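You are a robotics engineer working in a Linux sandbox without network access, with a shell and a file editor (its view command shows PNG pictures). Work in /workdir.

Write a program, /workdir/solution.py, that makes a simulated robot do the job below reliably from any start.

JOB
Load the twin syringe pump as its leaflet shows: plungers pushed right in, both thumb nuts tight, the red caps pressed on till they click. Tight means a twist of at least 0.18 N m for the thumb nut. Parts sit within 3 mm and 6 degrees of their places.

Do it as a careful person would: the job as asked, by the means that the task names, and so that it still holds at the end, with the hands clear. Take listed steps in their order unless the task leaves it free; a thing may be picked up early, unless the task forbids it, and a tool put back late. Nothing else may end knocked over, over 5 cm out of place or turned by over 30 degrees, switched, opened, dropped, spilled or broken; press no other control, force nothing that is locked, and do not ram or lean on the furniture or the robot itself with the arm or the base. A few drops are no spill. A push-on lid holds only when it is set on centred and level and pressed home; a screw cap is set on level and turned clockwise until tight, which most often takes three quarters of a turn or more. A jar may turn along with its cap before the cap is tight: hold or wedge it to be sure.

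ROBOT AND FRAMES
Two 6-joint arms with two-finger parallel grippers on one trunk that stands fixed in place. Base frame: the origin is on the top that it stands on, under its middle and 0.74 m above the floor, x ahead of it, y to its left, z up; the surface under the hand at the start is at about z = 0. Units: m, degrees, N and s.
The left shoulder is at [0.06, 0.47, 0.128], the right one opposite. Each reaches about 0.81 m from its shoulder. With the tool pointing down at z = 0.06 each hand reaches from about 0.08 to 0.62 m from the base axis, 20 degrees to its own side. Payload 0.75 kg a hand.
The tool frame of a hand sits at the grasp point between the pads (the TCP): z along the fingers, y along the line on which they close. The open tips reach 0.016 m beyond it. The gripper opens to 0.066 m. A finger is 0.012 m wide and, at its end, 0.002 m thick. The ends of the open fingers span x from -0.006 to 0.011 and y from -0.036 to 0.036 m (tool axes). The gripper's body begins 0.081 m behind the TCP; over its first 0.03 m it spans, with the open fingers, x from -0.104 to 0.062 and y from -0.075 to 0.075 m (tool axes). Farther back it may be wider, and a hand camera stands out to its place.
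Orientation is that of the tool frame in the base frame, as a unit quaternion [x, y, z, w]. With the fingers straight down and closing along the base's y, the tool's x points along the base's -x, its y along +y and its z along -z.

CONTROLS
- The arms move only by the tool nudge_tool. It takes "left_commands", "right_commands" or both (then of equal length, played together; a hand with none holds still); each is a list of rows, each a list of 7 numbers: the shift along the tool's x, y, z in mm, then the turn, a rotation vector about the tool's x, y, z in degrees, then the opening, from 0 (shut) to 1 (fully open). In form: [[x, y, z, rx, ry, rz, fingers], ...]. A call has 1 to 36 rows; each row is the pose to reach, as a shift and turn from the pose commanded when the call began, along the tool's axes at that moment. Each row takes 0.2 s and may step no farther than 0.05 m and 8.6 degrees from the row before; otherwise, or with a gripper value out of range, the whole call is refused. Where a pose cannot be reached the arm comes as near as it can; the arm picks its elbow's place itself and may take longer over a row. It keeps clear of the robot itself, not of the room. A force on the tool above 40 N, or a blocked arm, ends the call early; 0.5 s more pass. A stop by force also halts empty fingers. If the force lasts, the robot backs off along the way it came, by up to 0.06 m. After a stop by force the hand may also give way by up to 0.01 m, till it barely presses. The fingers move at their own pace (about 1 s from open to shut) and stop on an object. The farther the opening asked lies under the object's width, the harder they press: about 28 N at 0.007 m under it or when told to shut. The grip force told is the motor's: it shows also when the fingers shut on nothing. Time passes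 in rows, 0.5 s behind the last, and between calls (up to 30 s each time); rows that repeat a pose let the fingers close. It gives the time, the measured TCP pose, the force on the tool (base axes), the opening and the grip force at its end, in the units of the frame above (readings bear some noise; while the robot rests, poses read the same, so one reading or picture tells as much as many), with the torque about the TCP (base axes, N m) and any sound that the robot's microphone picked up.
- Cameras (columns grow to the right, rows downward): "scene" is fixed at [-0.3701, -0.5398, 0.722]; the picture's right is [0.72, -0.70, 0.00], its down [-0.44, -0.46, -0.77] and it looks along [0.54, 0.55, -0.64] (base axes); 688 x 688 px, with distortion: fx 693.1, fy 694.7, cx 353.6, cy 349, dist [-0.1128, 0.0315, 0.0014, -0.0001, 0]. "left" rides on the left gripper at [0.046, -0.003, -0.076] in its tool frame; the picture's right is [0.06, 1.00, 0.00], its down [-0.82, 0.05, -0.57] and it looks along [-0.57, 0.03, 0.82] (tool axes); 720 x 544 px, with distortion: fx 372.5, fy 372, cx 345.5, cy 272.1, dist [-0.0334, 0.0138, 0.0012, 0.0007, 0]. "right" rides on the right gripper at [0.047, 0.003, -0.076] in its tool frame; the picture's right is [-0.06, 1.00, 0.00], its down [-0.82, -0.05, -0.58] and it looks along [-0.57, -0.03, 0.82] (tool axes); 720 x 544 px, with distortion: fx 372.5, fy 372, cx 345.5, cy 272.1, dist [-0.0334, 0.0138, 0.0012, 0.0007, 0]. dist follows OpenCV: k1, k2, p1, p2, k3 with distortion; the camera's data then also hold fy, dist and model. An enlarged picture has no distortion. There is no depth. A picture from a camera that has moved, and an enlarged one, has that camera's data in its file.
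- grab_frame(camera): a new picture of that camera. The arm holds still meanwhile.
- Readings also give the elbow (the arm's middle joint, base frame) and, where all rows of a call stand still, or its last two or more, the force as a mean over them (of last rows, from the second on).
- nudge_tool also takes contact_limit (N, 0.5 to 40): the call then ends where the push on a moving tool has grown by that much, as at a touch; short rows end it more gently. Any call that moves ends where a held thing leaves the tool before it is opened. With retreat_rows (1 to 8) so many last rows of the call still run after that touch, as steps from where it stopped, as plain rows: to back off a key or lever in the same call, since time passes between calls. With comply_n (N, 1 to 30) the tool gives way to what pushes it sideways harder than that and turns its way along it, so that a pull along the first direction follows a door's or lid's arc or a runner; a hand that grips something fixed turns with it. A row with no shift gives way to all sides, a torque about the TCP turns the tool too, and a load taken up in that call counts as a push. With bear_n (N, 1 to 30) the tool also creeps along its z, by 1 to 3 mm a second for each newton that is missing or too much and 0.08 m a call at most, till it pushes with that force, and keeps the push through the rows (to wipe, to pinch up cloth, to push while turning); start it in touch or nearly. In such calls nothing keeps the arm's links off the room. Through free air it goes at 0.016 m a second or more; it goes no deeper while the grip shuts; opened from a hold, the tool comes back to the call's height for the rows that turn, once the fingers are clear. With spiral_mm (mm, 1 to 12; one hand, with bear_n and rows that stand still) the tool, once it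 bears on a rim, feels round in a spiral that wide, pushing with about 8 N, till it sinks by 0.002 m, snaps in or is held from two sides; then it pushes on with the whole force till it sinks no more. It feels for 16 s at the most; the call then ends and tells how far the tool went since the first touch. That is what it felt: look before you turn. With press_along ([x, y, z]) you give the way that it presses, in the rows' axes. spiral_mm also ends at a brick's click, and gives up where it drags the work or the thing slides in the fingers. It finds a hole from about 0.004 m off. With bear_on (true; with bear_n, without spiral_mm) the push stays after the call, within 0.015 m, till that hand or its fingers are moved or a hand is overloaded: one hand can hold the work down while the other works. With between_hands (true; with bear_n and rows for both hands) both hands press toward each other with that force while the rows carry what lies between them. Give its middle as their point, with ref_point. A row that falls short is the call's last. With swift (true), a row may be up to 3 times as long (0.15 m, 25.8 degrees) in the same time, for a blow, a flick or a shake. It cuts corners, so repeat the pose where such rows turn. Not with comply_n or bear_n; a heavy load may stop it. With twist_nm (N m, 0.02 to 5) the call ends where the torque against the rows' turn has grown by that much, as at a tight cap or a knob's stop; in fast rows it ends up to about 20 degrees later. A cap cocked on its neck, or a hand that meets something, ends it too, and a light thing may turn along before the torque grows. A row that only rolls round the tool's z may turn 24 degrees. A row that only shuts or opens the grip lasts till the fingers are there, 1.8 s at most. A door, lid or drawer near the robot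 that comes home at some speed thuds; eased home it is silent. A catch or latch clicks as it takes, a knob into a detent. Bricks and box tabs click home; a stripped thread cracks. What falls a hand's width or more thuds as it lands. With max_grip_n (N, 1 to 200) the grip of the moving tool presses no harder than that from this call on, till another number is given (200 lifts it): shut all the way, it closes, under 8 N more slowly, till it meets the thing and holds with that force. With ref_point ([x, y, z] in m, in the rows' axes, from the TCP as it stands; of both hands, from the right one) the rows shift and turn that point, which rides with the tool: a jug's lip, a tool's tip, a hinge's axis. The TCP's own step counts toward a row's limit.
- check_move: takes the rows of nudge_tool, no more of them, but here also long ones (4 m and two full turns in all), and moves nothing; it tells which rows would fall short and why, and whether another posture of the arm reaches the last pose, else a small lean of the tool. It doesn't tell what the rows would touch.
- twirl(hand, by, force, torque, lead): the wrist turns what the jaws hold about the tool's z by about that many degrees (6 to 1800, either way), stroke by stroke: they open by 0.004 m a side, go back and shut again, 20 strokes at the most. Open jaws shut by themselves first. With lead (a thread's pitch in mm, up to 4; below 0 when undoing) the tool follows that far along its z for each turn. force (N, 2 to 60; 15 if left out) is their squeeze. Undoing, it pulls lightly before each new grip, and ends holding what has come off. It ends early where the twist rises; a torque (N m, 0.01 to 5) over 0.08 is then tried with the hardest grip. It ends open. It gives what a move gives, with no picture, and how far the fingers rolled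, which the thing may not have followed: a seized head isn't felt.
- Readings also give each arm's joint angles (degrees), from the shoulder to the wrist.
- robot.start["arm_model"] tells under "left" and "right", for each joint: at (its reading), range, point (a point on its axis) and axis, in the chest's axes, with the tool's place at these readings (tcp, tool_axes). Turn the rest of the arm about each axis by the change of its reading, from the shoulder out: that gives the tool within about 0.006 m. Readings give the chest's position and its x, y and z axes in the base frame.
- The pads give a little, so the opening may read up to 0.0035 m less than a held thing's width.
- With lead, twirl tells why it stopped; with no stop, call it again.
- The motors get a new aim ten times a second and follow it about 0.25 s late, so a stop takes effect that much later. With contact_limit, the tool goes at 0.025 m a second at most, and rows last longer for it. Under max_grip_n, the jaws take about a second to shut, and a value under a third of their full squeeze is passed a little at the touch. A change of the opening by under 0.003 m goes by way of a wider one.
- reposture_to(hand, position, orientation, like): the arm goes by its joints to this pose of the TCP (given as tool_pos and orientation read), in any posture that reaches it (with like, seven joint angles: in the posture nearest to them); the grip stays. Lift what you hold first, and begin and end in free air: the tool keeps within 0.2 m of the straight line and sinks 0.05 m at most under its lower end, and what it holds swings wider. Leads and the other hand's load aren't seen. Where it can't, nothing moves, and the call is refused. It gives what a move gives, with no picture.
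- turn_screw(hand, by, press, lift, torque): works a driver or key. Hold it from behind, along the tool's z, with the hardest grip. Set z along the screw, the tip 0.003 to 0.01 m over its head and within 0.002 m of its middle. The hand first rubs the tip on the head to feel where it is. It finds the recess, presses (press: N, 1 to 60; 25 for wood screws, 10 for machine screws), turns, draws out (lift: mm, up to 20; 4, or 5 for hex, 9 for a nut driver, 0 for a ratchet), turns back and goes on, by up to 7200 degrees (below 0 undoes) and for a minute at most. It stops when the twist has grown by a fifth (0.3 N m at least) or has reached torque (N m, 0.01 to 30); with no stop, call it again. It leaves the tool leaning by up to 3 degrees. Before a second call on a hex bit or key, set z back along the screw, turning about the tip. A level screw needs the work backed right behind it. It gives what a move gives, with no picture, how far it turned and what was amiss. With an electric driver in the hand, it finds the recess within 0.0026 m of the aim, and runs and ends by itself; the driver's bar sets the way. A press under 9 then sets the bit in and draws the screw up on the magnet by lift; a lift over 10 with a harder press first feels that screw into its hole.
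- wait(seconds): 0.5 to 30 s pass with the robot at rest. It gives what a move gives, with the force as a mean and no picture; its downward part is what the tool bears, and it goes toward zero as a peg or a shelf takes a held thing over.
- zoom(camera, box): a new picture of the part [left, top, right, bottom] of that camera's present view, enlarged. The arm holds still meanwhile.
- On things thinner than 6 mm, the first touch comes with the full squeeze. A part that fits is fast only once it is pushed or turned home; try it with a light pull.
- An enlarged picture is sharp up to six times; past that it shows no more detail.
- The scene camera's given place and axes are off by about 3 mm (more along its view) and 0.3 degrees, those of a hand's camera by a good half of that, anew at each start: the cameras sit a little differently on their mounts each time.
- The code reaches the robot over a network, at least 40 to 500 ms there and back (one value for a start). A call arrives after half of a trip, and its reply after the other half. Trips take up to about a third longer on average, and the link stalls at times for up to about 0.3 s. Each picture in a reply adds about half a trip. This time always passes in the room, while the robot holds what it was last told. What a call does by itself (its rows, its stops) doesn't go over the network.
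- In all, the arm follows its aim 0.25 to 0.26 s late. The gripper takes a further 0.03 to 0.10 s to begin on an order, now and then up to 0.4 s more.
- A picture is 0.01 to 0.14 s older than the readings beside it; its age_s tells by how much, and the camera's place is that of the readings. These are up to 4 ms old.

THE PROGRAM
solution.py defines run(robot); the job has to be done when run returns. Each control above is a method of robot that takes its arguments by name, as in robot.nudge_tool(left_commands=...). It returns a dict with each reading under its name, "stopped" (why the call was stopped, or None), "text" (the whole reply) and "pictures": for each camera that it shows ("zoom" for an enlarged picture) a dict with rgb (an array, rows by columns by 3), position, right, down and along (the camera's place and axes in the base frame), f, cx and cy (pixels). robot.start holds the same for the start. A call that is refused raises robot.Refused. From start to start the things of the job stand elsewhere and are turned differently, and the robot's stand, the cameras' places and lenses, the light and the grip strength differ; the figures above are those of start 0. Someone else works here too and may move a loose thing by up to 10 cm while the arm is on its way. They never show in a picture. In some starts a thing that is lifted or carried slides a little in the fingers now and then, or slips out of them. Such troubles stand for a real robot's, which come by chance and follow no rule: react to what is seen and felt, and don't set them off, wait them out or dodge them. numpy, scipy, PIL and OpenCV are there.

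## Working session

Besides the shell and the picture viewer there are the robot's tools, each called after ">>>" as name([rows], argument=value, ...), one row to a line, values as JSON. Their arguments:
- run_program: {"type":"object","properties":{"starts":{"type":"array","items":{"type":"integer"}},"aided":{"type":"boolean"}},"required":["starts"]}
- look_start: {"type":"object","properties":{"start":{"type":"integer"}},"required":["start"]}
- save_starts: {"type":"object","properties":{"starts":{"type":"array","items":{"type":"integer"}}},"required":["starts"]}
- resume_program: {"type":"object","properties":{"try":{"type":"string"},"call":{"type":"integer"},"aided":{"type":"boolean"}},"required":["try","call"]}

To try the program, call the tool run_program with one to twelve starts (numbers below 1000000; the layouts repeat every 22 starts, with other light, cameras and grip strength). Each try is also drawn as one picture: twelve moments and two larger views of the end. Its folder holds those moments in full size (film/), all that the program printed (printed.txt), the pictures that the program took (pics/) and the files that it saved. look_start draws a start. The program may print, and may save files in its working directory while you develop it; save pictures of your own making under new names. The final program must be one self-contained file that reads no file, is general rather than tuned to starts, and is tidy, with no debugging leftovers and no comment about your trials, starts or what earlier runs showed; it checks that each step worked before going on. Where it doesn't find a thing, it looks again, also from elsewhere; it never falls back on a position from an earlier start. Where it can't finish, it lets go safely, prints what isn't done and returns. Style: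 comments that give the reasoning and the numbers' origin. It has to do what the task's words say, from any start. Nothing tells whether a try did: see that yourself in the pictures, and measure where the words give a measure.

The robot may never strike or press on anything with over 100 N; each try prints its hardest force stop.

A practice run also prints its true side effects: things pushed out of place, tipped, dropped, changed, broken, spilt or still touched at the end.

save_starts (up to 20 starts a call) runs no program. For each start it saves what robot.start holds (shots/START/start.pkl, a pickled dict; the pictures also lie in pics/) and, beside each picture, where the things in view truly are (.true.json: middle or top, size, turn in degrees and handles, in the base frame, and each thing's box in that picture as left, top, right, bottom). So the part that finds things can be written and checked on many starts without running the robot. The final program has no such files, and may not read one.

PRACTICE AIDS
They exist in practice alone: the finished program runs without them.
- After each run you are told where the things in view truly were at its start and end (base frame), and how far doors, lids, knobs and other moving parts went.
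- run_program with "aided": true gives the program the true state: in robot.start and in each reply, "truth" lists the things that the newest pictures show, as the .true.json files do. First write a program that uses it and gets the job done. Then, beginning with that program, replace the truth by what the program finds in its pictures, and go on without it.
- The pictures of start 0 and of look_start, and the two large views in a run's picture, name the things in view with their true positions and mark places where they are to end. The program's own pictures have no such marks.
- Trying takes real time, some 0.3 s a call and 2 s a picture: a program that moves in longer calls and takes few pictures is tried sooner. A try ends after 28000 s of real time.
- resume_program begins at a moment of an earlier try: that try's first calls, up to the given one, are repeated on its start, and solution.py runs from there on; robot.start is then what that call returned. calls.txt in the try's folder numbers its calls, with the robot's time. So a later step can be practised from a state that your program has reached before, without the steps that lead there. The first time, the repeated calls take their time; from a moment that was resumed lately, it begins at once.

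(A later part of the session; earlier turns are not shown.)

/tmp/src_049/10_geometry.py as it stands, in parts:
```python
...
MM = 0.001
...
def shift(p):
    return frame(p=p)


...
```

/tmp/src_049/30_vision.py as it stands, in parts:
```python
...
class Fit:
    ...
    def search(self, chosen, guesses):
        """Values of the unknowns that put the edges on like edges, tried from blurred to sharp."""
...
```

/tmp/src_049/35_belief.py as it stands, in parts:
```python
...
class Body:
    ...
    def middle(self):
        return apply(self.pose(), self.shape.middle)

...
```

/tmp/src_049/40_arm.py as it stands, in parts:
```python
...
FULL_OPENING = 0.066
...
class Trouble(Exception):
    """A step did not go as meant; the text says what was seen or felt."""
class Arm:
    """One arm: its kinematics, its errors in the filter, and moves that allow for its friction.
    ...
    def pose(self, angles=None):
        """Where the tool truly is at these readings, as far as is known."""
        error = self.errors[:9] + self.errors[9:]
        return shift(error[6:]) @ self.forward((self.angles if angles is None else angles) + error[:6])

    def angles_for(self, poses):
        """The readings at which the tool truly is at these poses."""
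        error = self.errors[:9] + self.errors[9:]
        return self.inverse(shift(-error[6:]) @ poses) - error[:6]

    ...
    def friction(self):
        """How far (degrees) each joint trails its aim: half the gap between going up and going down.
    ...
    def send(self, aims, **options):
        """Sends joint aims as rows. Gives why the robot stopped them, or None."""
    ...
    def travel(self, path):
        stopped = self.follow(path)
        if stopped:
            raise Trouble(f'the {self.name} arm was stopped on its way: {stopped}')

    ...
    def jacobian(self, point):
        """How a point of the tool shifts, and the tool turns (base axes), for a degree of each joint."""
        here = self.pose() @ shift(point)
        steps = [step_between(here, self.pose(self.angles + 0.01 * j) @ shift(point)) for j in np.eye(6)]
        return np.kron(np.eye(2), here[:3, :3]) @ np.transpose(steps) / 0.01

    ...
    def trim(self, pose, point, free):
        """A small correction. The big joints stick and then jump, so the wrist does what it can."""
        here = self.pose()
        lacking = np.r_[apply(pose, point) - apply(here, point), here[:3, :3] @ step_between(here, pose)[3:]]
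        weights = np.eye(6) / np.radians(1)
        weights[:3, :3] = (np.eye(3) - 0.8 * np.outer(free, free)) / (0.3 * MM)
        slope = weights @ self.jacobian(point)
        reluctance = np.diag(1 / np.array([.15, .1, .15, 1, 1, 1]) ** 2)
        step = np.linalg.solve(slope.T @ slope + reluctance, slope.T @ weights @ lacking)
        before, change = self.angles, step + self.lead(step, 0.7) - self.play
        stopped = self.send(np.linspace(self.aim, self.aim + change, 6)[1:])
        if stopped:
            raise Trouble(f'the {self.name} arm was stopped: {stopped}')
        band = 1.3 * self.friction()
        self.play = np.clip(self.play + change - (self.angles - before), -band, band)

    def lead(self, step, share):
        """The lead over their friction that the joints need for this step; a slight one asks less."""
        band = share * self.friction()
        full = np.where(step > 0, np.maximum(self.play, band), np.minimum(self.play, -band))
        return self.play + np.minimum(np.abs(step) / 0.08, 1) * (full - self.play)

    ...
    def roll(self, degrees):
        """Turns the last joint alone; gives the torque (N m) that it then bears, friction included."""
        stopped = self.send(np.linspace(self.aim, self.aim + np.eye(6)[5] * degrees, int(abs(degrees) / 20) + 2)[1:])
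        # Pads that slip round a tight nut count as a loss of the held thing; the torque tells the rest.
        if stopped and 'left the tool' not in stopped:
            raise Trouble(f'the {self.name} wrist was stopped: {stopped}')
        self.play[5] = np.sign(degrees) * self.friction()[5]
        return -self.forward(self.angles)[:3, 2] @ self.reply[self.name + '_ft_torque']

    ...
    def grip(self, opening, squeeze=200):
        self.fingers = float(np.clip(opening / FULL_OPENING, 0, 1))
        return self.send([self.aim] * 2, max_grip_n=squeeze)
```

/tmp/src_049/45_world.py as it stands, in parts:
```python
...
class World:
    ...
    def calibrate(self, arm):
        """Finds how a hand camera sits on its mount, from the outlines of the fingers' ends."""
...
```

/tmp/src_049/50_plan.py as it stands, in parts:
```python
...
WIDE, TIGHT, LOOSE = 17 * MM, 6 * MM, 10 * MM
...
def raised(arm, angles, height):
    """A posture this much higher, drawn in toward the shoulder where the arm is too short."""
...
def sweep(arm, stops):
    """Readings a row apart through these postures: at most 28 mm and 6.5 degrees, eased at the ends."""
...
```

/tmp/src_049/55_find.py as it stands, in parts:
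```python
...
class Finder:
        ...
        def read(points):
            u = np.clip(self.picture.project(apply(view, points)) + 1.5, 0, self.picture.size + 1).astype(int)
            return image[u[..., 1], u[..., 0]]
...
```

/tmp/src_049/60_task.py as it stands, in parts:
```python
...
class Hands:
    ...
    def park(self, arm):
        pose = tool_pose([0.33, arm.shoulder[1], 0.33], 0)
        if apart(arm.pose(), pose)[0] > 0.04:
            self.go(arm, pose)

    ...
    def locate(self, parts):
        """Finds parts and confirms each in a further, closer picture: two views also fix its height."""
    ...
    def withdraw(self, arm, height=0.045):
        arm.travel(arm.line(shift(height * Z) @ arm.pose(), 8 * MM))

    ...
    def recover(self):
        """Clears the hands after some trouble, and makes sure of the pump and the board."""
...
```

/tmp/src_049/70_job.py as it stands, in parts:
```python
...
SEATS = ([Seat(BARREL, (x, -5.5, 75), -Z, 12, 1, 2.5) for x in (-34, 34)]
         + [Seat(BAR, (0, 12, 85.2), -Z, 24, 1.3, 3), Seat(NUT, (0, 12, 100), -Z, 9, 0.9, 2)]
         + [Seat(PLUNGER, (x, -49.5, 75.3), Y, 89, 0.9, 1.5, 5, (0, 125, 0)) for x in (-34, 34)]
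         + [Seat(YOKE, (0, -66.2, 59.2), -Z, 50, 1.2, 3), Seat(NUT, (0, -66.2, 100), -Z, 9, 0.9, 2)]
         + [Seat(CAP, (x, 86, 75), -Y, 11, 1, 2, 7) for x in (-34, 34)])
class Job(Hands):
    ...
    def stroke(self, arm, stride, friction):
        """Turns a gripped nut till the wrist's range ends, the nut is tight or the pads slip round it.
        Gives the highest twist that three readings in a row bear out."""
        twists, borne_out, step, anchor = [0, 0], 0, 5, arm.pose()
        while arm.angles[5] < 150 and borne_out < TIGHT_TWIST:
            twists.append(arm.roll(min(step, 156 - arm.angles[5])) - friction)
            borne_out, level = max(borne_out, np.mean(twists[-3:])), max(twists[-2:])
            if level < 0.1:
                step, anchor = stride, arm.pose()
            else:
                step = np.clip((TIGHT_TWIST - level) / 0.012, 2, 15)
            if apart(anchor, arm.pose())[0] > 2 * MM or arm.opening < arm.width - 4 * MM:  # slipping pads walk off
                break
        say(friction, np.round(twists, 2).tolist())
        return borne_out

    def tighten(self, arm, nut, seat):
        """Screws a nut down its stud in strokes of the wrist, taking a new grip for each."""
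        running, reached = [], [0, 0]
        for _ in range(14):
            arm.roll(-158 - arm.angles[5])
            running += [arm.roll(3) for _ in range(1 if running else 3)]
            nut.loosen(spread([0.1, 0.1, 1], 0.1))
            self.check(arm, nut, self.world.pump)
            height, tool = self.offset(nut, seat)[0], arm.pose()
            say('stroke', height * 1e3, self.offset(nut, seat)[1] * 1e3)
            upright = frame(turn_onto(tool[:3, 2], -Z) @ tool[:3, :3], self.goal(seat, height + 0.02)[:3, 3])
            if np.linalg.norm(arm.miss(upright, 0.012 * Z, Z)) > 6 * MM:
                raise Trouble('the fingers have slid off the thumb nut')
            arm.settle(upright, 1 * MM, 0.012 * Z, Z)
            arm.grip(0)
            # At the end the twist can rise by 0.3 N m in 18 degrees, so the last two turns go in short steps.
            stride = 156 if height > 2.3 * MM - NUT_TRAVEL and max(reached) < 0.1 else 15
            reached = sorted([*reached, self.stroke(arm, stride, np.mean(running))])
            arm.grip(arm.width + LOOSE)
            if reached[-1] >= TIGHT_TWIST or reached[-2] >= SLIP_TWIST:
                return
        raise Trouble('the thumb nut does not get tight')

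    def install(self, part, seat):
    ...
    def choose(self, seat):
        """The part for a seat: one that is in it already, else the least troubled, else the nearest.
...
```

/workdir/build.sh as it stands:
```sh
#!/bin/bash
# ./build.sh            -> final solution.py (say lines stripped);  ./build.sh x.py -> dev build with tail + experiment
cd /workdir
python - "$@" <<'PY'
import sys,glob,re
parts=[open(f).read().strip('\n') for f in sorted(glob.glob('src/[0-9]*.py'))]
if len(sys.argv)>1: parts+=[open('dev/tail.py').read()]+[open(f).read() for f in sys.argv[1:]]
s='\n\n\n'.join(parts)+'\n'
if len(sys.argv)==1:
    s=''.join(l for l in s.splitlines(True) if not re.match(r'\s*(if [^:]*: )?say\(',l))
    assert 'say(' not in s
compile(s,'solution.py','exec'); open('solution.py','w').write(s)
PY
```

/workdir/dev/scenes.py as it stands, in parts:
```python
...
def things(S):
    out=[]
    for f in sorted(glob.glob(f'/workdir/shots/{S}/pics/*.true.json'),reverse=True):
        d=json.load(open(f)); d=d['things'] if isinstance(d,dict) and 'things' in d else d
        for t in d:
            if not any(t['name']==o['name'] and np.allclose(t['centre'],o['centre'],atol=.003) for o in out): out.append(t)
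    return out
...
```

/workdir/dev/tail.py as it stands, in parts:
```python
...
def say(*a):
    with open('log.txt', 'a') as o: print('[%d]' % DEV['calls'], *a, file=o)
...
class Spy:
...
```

```bash
cd /workdir; python - <<'E'
def sub(f,a,b):
    s=open(f).read(); assert s.count(a)==1,(f,a); open(f,'w').write(s.replace(a,b))
f='src/40_arm.py'
sub(f,'''        before, change = self.angles, step + self.lead(step, 0.7) - self.play
        stopped = self.send(np.linspace(self.aim, self.aim + change, 6)[1:])
        if stopped:
            raise Trouble(f'the {self.name} arm was stopped: {stopped}')
        band = 1.3 * self.friction()
        self.play = np.clip(self.play + change - (self.angles - before), -band, band)
''','''        self.ease(step + self.lead(step, 0.7) - self.play)

    def ease(self, change):
        """Shifts the joints' aims a little; what the joints do not follow adds to their lead."""
        before = self.angles
        stopped = self.send(np.linspace(self.aim, self.aim + change, 6)[1:])
        if stopped:
            raise Trouble(f'the {self.name} arm was stopped: {stopped}')
        band = 1.3 * self.friction()
        self.play = np.clip(self.play + change - (self.angles - before), -band, band)

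    def lower_aim(self, depth):
        self.ease(self.angles_for(shift(-depth * Z) @ self.pose()) - self.angles)
''')
sub(f,'''        """Turns the last joint alone; gives the torque (N m) that it then bears, friction included."""
''','''        """Turns the last joint alone; gives the torque (N m) that it then bears, friction included.

        The turning shakes the other joints, so that they creep toward their aims and lose their lead.
        """
        before, band = self.angles, self.friction()
''')
sub(f,'''        self.play[5] = np.sign(degrees) * self.friction()[5]
''','''        self.play = np.clip(self.play + before - self.angles, -band, band)
        self.play[5] = np.sign(degrees) * band[5]
''')
f='src/70_job.py'
sub(f,'''        twists, borne_out, step, anchor = [0, 0], 0, 5, arm.pose()
''','''        twists, borne_out, step, anchor, gripped_at = [0, 0], 0, 5, arm.pose(), arm.pose()[2, 3]
''')
sub(f,'''                break
        say(friction,''','''                break
            risen = arm.pose()[2, 3] - gripped_at
            say('   risen %.1f' % (risen / MM))
            if risen > 1 * MM:
                arm.lower_aim(risen)
        say(friction,''')
sub(f,'''            reached = sorted(''','''            # Till it has run two turns down, a nut may still be loose. It must be borne on lightly (2 mm
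            # make 2 N) and watched: a hand that creeps up to its aim would lift it off the stud.
            if height > -2 * MM:
                stride = min(stride, 52)
                arm.lower_aim(max(arm.jacobian(np.zeros(3))[2] @ arm.play + 2 * MM, 0))
            reached = sorted(''')
E
cat > dev/x9.py <<'E'
# nut start lab: both nuts straight onto the bare studs, 3 strokes, with an upward bias put in
class Enough(Exception): pass
_stroke=Job.stroke; _lower=Arm.lower_aim; LAB=dict(n=0,known=False,armed=False)
def lower_(s,depth):
    if LAB['armed']:
        LAB['armed']=False
        up=s.lead(s.angles_for(shift(0.005*Z)@s.pose())-s.angles,0.85)-s.play
        if LAB['known']:
            s.ease(up); depth=max(s.jacobian(np.zeros(3))[2]@s.play+2*MM,0)
        else:
            play=s.play; s.ease(up); s.play=play*0; depth=0
        say('  bias put in, known',LAB['known'],'%.1f mm'%(s.jacobian(np.zeros(3))[2]@up*1e3))
    say('  lower %.1f'%(depth*1e3)); _lower(s,depth)
Arm.lower_aim=lower_
def stroke_(s,arm,*a):
    r=_stroke(s,arm,*a); LAB['n']+=1
    if LAB['n']==3:
        arm.grip(arm.width+LOOSE); s.withdraw(arm); raise Enough
    return r
Job.stroke=stroke_
def run(robot):
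    job=Job(Spy(robot)); w=job.world
    for arm in w.arms:
        arm.grip(FULL_OPENING); arm.travel(sweep(arm,[arm.angles,raised(arm,arm.angles,max(0.33-arm.pose()[2,3],0.01))]))
    for arm in w.arms: job.park(arm); w.calibrate(arm)
    job.search(w.things[:3]); w.mat_end=w.pump.middle()[1]-0.62; job.locate(w.things[3:])
    flip=int(abs(robot.start['left_tool_pos'][0])*1e4)%2
    for k,seat in enumerate((SEATS[7],SEATS[3])):
        LAB.update(n=0,known=bool((k+flip)%2),armed=True); part=job.choose(seat); say('NUT',k)
        try: job.install(part,seat)
        except Enough: pass
        except Trouble as t: say('TROUBLE',t); job.recover()
        job.done.append(part)
    say('END')
E
./build.sh dev/x9.py
```

```text
(no output)
```

>>> run_program(starts=[119,100,24,50], aided=true)

```text
start 119: the program ran to its end; ended at 383 s after 224 calls; force stops 0; side effects: none; picture: runs/051_start119/film.png
truly, at the start (base frame, m): syringe pump middle [0.18, 0.12, 0.056], turned -90.0 degrees; syringe barrel middle [0.08, -0.114, 0.029], turned -94.0 degrees; plunger middle [0.185, -0.117, 0.029], turned -86.0 degrees; syringe barrel middle [0.13, -0.114, 0.029], turned -93.0 degrees; plunger middle [0.235, -0.117, 0.029], turned -65.0 degrees; clamp bar middle [-0.017, -0.298, 0.005], turned 170.0 degrees; pusher yoke middle [0.297, -0.217, 0.022], turned -8.0 degrees; tip cap middle [0.08, -0.225, 0.029], turned 0.0 degrees; thumb nut middle [0.185, -0.225, 0.017], turned 90.0 degrees; tip cap middle [0.125, -0.225, 0.029], turned 0.0 degrees; thumb nut middle [0.313, -0.307, 0.007], turned -123.0 degrees; blue collection tube middle [0.311, -0.552, 0.043], turned -90.0 degrees; yellow collection tube middle [0.267, -0.552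, 0.043], turned -90.0 degrees; red collection tube middle [0.355, -0.552, 0.043], turned -90.0 degrees; green collection tube middle [0.399, -0.552, 0.043], turned -90.0 degrees; extraction cartridge middle [0.313, -0.599, 0.043], turned -90.0 degrees
truly, at the end (base frame, m): syringe pump middle [0.18, 0.12, 0.056], turned -90.0 degrees; syringe barrel middle [0.08, -0.114, 0.029], turned -92.0 degrees; plunger middle [0.185, -0.117, 0.029], turned -79.0 degrees; syringe barrel middle [0.13, -0.114, 0.029], turned -91.0 degrees; plunger middle [0.235, -0.117, 0.029], turned -65.0 degrees; clamp bar middle [-0.017, -0.298, 0.005], turned 170.0 degrees; pusher yoke middle [0.297, -0.217, 0.022], turned -8.0 degrees; tip cap middle [0.08, -0.225, 0.029], turned 0.0 degrees; thumb nut middle [0.18, 0.054, 0.111], turned -106.0 degrees; tip cap middle [0.125, -0.225, 0.029], turned 0.0 degrees; thumb nut middle [0.18, 0.132, 0.112], turned 20.0 degrees; blue collection tube middle [0.311, -0.552, 0.043], turned -90.0 degrees; red collection tube middle [0.355, -0.552, 0.043], turned -90.0 degrees; extraction cartridge middle [0.313, -0.599, 0.043], turned -90.0 degrees; extraction cartridge middle [0.355, -0.598, 0.043], turned -90.0 degrees; yellow collection tube middle [0.267, -0.552, 0.043], turned -90.0 degrees

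start 100: the program ran to its end; ended at 382 s after 238 calls; force stops 0; side effects: none; picture: runs/051_start100/film.png
truly, at the start (base frame, m): syringe pump middle [0.13, 0.07, 0.056], turned -90.0 degrees; syringe barrel middle [0.007, -0.152, 0.029], turned -89.0 degrees; plunger middle [0.112, -0.15, 0.029], turned -63.0 degrees; syringe barrel middle [0.057, -0.15, 0.029], turned -88.0 degrees; plunger middle [0.162, -0.148, 0.029], turned -51.0 degrees; clamp bar middle [0.075, -0.327, 0.015], turned 48.0 degrees; pusher yoke middle [0.206, -0.372, 0.028], turned -46.0 degrees; tip cap middle [0.012, -0.263, 0.029], turned 3.0 degrees; thumb nut middle [0.114, -0.241, 0.017], turned 179.0 degrees; tip cap middle [0.057, -0.261, 0.029], turned 3.0 degrees; thumb nut middle [0.261, -0.239, 0.007], turned 29.0 degrees; vacuum gauge middle [0.399, -0.602, 0.03], turned -90.0 degrees; green collection tube middle [0.349, -0.602, 0.043], turned -90.0 degrees; extraction cartridge middle [0.349, -0.65, 0.043], turned -90.0 degrees; vent plug middle [0.399, -0.651, 0.026], turned -90.0 degrees; extraction cartridge middle [0.305, -0.648, 0.043], turned -90.0 degrees
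truly, at the end (base frame, m): syringe pump middle [0.13, 0.07, 0.056], turned -90.0 degrees; syringe barrel middle [0.007, -0.152, 0.029], turned -89.0 degrees; plunger middle [0.112, -0.15, 0.029], turned -63.0 degrees; syringe barrel middle [0.057, -0.15, 0.029], turned -88.0 degrees; plunger middle [0.162, -0.148, 0.029], turned -50.0 degrees; clamp bar middle [0.075, -0.327, 0.015], turned 48.0 degrees; pusher yoke middle [0.206, -0.372, 0.028], turned -46.0 degrees; tip cap middle [0.012, -0.263, 0.029], turned 3.0 degrees; thumb nut middle [0.13, 0.004, 0.111], turned -29.0 degrees; tip cap middle [0.057, -0.261, 0.029], turned 3.0 degrees; thumb nut middle [0.13, 0.082, 0.112], turned -172.0 degrees; syringe pump leaflet middle [0.4, 0.021, 0.133], turned -94.0 degrees; red collection tube middle [0.305, -0.602, 0.043], turned -90.0 degrees; green collection tube middle [0.349, -0.602, 0.043], turned -90.0 degrees; blue collection tube middle [0.261, -0.602, 0.043], turned -90.0 degrees; vacuum gauge middle [0.399, -0.602, 0.03], turned -90.0 degrees

start 24: the program ran to its end; ended at 379 s after 227 calls; force stops 0; side effects: none; picture: runs/051_start24/film.png
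truly, at the start (base frame, m): syringe pump middle [0.18, 0.12, 0.056], turned -90.0 degrees; syringe barrel middle [0.112, -0.102, 0.029], turned -97.0 degrees; plunger middle [0.217, -0.109, 0.029], turned -101.0 degrees; syringe barrel middle [0.162, -0.104, 0.029], turned -95.0 degrees; plunger middle [0.267, -0.11, 0.029], turned -79.0 degrees; clamp bar middle [0.012, -0.29, 0.005], turned -138.0 degrees; pusher yoke middle [0.345, -0.249, 0.017], turned 30.0 degrees; tip cap middle [0.108, -0.213, 0.029], turned -2.0 degrees; thumb nut middle [0.213, -0.217, 0.017], turned 88.0 degrees; tip cap middle [0.153, -0.215, 0.029], turned -2.0 degrees; thumb nut middle [0.314, -0.16, 0.007], turned -81.0 degrees; red collection tube middle [0.355, -0.552, 0.043], turned -90.0 degrees; green collection tube middle [0.399, -0.552, 0.043], turned -90.0 degrees; blue collection tube middle [0.311, -0.552, 0.043], turned -90.0 degrees; vacuum gauge middle [0.449, -0.552, 0.03], turned -90.0 degrees; parts board middle [0.189, -0.196, 0.013], turned -92.0 degrees
truly, at the end (base frame, m): syringe pump middle [0.18, 0.12, 0.056], turned -90.0 degrees; syringe barrel middle [0.112, -0.102, 0.029], turned -95.0 degrees; plunger middle [0.217, -0.109, 0.029], turned -3.0 degrees; syringe barrel middle [0.162, -0.104, 0.029], turned -103.0 degrees; plunger middle [0.267, -0.11, 0.029], turned -53.0 degrees; clamp bar middle [0.012, -0.29, 0.005], turned -138.0 degrees; pusher yoke middle [0.345, -0.249, 0.017], turned 30.0 degrees; tip cap middle [0.108, -0.213, 0.029], turned -2.0 degrees; thumb nut middle [0.18, 0.132, 0.112], turned -120.0 degrees; tip cap middle [0.153, -0.215, 0.029], turned -2.0 degrees; thumb nut middle [0.18, 0.054, 0.112], turned -116.0 degrees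; syringe pump leaflet middle [0.466, 0.088, 0.133], turned -92.0 degrees; blue collection tube middle [0.311, -0.552, 0.043], turned -90.0 degrees; red collection tube middle [0.355, -0.552, 0.043], turned -90.0 degrees; extraction cartridge middle [0.313, -0.599, 0.043], turned -90.0 degrees; yellow collection tube middle [0.267, -0.552, 0.043], turned -90.0 degrees

start 50: the program ran to its end; ended at 342 s after 206 calls; force stops 0; side effects: none; picture: runs/051_start50/film.png
truly, at the start (base frame, m): syringe pump middle [0.18, 0.12, 0.056], turned -90.0 degrees; syringe barrel middle [0.089, -0.131, 0.029], turned -92.0 degrees; plunger middle [0.194, -0.13, 0.029], turned -81.0 degrees; syringe barrel middle [0.139, -0.129, 0.029], turned -91.0 degrees; plunger middle [0.244, -0.129, 0.029], turned -65.0 degrees; clamp bar middle [-0.01, -0.182, 0.005], turned -76.0 degrees; pusher yoke middle [0.249, -0.395, 0.025], turned 51.0 degrees; tip cap middle [0.092, -0.242, 0.029], turned 2.0 degrees; thumb nut middle [0.189, -0.228, 0.017], turned 13.0 degrees; tip cap middle [0.137, -0.241, 0.029], turned 2.0 degrees; thumb nut middle [0.297, -0.178, 0.007], turned 17.0 degrees; red collection tube middle [0.355, -0.552, 0.043], turned -90.0 degrees; green collection tube middle [0.399, -0.552, 0.043], turned -90.0 degrees; blue collection tube middle [0.311, -0.552, 0.043], turned -90.0 degrees; yellow collection tube middle [0.267, -0.552, 0.043], turned -90.0 degrees; vacuum gauge middle [0.449, -0.552, 0.03], turned -90.0 degrees
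truly, at the end (base frame, m): syringe pump middle [0.18, 0.12, 0.056], turned -90.0 degrees; syringe barrel middle [0.089, -0.131, 0.029], turned -92.0 degrees; plunger middle [0.194, -0.13, 0.029], turned -80.0 degrees; syringe barrel middle [0.139, -0.129, 0.029], turned -90.0 degrees; plunger middle [0.244, -0.129, 0.029], turned -64.0 degrees; clamp bar middle [-0.01, -0.182, 0.005], turned -76.0 degrees; pusher yoke middle [0.249, -0.395, 0.025], turned 51.0 degrees; tip cap middle [0.092, -0.242, 0.029], turned 2.0 degrees; thumb nut middle [0.18, 0.132, 0.111], turned -163.0 degrees; tip cap middle [0.137, -0.241, 0.029], turned 2.0 degrees; thumb nut middle [0.18, 0.054, 0.111], turned 48.0 degrees; syringe pump leaflet middle [0.436, 0.004, 0.133], turned -89.0 degrees; blue collection tube middle [0.311, -0.552, 0.043], turned -90.0 degrees; red collection tube middle [0.355, -0.552, 0.043], turned -90.0 degrees; yellow collection tube middle [0.267, -0.552, 0.043], turned -90.0 degrees; extraction cartridge middle [0.313, -0.599, 0.043], turned -90.0 degrees
```

```bash
cd /workdir; cp /tmp/solution_049.py solution.py; for d in runs/051_*; do echo $d; grep -E "NUT|bias|lower|risen|stroke|TROUBLE|STOPPED|END|\[0\.0, " $d/log.txt | cut -c1-90 | sed 's/\[[0-9]*\] *risen/r/' | tr '\n' ' ' | sed 's/\(\[[0-9]*\] stroke\)/\n  \1/g; s/\(\[[0-9]*\] NUT\)/\n\1/g; s/\([0-9]\.[0-9][0-9]\)[0-9]*/\1/g'; echo; done
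```

```text
runs/051_start100

[34] NUT 0 
  [71] stroke 0.08 0.35 [80]   bias put in, known True 8.3 mm [80]   lower 8.8 r 0.0 r -0.1 r -0.5 r -0.3 r -0.7 r -0.7 r -0.9 [88] 0.12 [0.0, 0.0, 0.02, -0.05, -0.02, 0.01, 0.01, -0.06, -0.01] 
  [93] stroke -0.65 0.10 [95]   lower 0.1 r 0.0 r -0.1 r -0.2 r -0.3 r -0.4 r -0.4 r -0.6 [103] 0.12 [0.0, 0.0, -0.0, -0.0, -0.0, 0.01, 0.05, 0.02, -0.03] 
  [108] stroke -1.44 0.05 [114]   lower 6.7 r -0.1 r -0.2 r -0.4 r -0.1 r -0.1 r -0.4 r -0.6 [122] 0.12 [0.0, 0.0, 0.01, -0.02, -0.01, -0.04, -0.02, -0.02, 0.04] 
[124] NUT 1 
  [186] stroke -0.08 0.23 [189]   bias put in, known False 3.9 mm [189]   lower 0.0 r 0.2 r 0.4 r 0.6 r 0.7 r 1.0 [195]   lower 1.0 r 1.5 [197]   lower 1.5 r 1.8 [199]   lower 1.8 [200] 0.12 [0.0, 0.0, -0.02, -0.01, 0.02, -0.0, -0.06, -0.02, -0.06] 
  [205] stroke -0.01 0.20 [211]   lower 0.0 r 0.0 r -0.1 r -0.2 r -0.6 r -0.7 r -0.8 r -0.9 [219] 0.12 [0.0, 0.0, 0.02, -0.01, -0.01, 0.0, 0.02, -0.03, 0.01] 
  [224] stroke -0.66 0.31 [228]   lower 0.0 r -0.1 r -0.0 r -0.2 r -0.1 r -0.5 r -0.5 r -0.8 [236] 0.11 [0.0, 0.0, -0.01, 0.0, 0.03, 0.05, -0.0, 0.01, 0.01] [238] END 
runs/051_start119

[27] NUT 0 
  [68] stroke 0.24 0.22 [71]   bias put in, known True 0.0 mm [71]   lower 0.0 r -0.0 r 0.0 r -0.3 r -0.5 r -0.4 r -0.9 r -0.7 [79] 0.07 [0.0, 0.0, 0.07, 0.06, 0.04, 0.04, 0.02, 0.04, 0.02] 
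  [84] stroke -0.45 0.21 [85]   lower 0.0 r -0.1 r -0.2 r -0.3 r -0.5 r -0.7 r -0.8 r -1.0 [93] 0.06 [0.0, 0.0, 0.08, 0.03, 0.09, 0.04, 0.02, 0.05, 0.02] 
  [98] stroke -1.13 0.27 [99]   lower 0.0 r -0.0 r -0.1 r -0.3 r -0.4 r -0.5 r -0.7 r -0.8 [107] 0.07 [0.0, 0.0, 0.06, 0.02, 0.09, 0.0, 0.01, 0.02, 0.01] 
[109] NUT 1 
  [177] stroke -0.65 0.15 [181]   bias put in, known False 6.2 mm [181]   lower 0.0 r 0.2 r 0.3 r 0.6 r 0.7 r 0.6 r 0.9 r 0.9 [189] 0.13 [0.0, 0.0, -0.08, 0.02, 0.0, 0.01, -0.08, -0.07, -0.04] 
  [194] stroke -0.61 0.10 [196]   lower 0.0 r 0.0 r -0.1 r -0.1 r -0.6 r -0.6 r -0.7 r -1.0 [204] 0.13 [0.0, 0.0, 0.0, -0.04, 0.05, -0.03, 0.01, -0.03, -0.03] 
  [209] stroke -1.22 0.07 [214]   lower 0.0 r -0.0 r -0.1 r -0.3 r -0.5 r -0.4 r -0.5 r -0.9 [222] 0.12 [0.0, 0.0, 0.03, -0.02, 0.06, -0.0, 0.0, -0.02, -0.01] [224] END 
runs/051_start24

[35] NUT 0 
  [70] stroke -0.32 0.26 [75]   bias put in, known True -5.8 mm [75]   lower 0.7 r 0.0 r 0.3 r 0.3 r -0.4 r -0.9 r -0.9 r -1.0 [83] 0.12 [0.0, 0.0, 0.0, -0.06, -0.05, 0.04, 0.02, 0.0, 0.02] 
  [88] stroke -0.86 0.24 [91]   lower 6.8 r 0.0 r -0.4 r -0.5 r -0.6 r -0.7 r -0.9 r -1.0 [99] 0.12 [0.0, 0.0, 0.01, -0.01, 0.02, 0.05, -0.02, 0.0, 0.03] 
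  [104] stroke -1.63 0.24 [105]   lower 5.7 r 0.0 r -0.5 r -0.4 r -0.9 r -0.9 r -1.2 r -1.4 [113] 0.12 [0.0, 0.0, 0.05, 0.02, 0.03, 0.02, -0.01, 0.02, 0.02] 
[115] NUT 1 
  [176] stroke -0.13 0.20 [183]   bias put in, known False 7.3 mm [183]   lower 0.0 r 0.9 r 1.2 [186]   lower 1.2 r 1.4 [188]   lower 1.4 r 0.9 r 0.9 r 1.3 [192]   lower 1.3 r 0.3 [194] 0.07 [0.0, 0.0, -0.01, -0.0, 0.02, 0.01, -0.02, 0.04, 0.02] 
  [199] stroke -0.08 0.21 [201]   lower 0.0 r 0.0 r -0.2 r -0.3 r -0.4 r -0.5 r -0.6 r -0.7 [209] 0.07 [0.0, 0.0, 0.03, 0.04, 0.01, 0.01, 0.06, 0.05, 0.05] 
  [214] stroke -0.90 0.24 [217]   lower 0.0 r -0.1 r -0.2 r -0.3 r -0.6 r -0.6 r -1.0 r -1.0 [225] 0.07 [0.0, 0.0, 0.04, 0.04, 0.07, 0.04, 0.03, -0.01, -0.01] [227] END 
runs/051_start50

[24] NUT 0 
  [57] stroke -0.35 0.21 [61]   bias put in, known False 0.0 mm [61]   lower 0.0 r 0.0 r -0.4 r -0.4 r -0.6 r -0.7 r -0.8 r -1.0 [69] 0.11 [0.0, 0.0, 0.08, 0.03, 0.02, 0.0, -0.02, 0.01, 0.02] 
  [74] stroke -1.07 0.18 [75]   lower 6.1 r -0.1 r -0.2 r -0.4 r -0.7 r -0.8 r -1.1 r -1.2 [83] 0.11 [0.0, 0.0, 0.01, 0.02, 0.04, 0.01, 0.04, 0.0, -0.03] 
  [88] stroke -1.84 0.17 [89]   lower 5.7 r -0.0 r -0.2 r -0.4 r -0.7 r -0.8 r -1.0 r -1.2 [97] 0.12 [0.0, 0.0, 0.01, 0.07, 0.04, 0.0, 0.01, 0.01, 0.01] 
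[99] NUT 1 
  [160] stroke -0.26 0.04 [163]   bias put in, known True 0.0 mm [163]   lower 7.6 r 0.1 r -0.6 r -0.7 r -0.5 r -0.6 r -0.7 r -0.9 [171] 0.07 [0.0, 0.0, 0.06, 0.08, 0.07, -0.01, 0.07, 0.08, 0.08] 
  [176] stroke -0.77 0.16 [181]   lower 3.9 r 0.0 r -0.2 r -0.5 r -0.6 r -0.9 r -1.1 r -1.0 [189] 0.09 [0.0, 0.0, 0.04, 0.0, 0.01, 0.03, 0.03, 0.09, 0.06] 
  [194] stroke -1.65 0.19 [196]   lower 1.6 r 0.0 r -0.2 r -0.2 r -0.4 r -0.5 r -0.7 r -0.8 [204] 0.09 [0.0, 0.0, 0.08, -0.02, 0.04, 0.05, 0.05, 0.02, 0.03] [206] END 
```

```bash
cd /workdir; ./build.sh; python dev/unused.py; awk 'length>120' solution.py | wc -l; diff /tmp/solution_049.py solution.py; cp solution.py /tmp/solution_052.py
```

```text
undefined []
0
941c941,945
<         before, change = self.angles, step + self.lead(step, 0.7) - self.play
---
>         self.ease(step + self.lead(step, 0.7) - self.play)
> 
>     def ease(self, change):
>         """Shifts the joints' aims a little; what the joints do not follow adds to their lead."""
>         before = self.angles
947a952,954
>     def lower_aim(self, depth):
>         self.ease(self.angles_for(shift(-depth * Z) @ self.pose()) - self.angles)
> 
1019c1026,1030
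<         """Turns the last joint alone; gives the torque (N m) that it then bears, friction included."""
---
>         """Turns the last joint alone; gives the torque (N m) that it then bears, friction included.
> 
>         The turning shakes the other joints, so that they creep toward their aims and lose their lead.
>         """
>         before, band = self.angles, self.friction()
1024c1035,1036
<         self.play[5] = np.sign(degrees) * self.friction()[5]
---
>         self.play = np.clip(self.play + before - self.angles, -band, band)
>         self.play[5] = np.sign(degrees) * band[5]
2109c2121
<         twists, borne_out, step, anchor = [0, 0], 0, 5, arm.pose()
---
>         twists, borne_out, step, anchor, gripped_at = [0, 0], 0, 5, arm.pose(), arm.pose()[2, 3]
2118a2131,2133
>             risen = arm.pose()[2, 3] - gripped_at
>             if risen > 1 * MM:
>                 arm.lower_aim(risen)
2136a2152,2156
>             # Till it has run two turns down, a nut may still be loose. It must be borne on lightly (2 mm
>             # make 2 N) and watched: a hand that creeps up to its aim would lift it off the stud.
>             if height > -2 * MM:
>                 stride = min(stride, 52)
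>                 arm.lower_aim(max(arm.jacobian(np.zeros(3))[2] @ arm.play + 2 * MM, 0))
```

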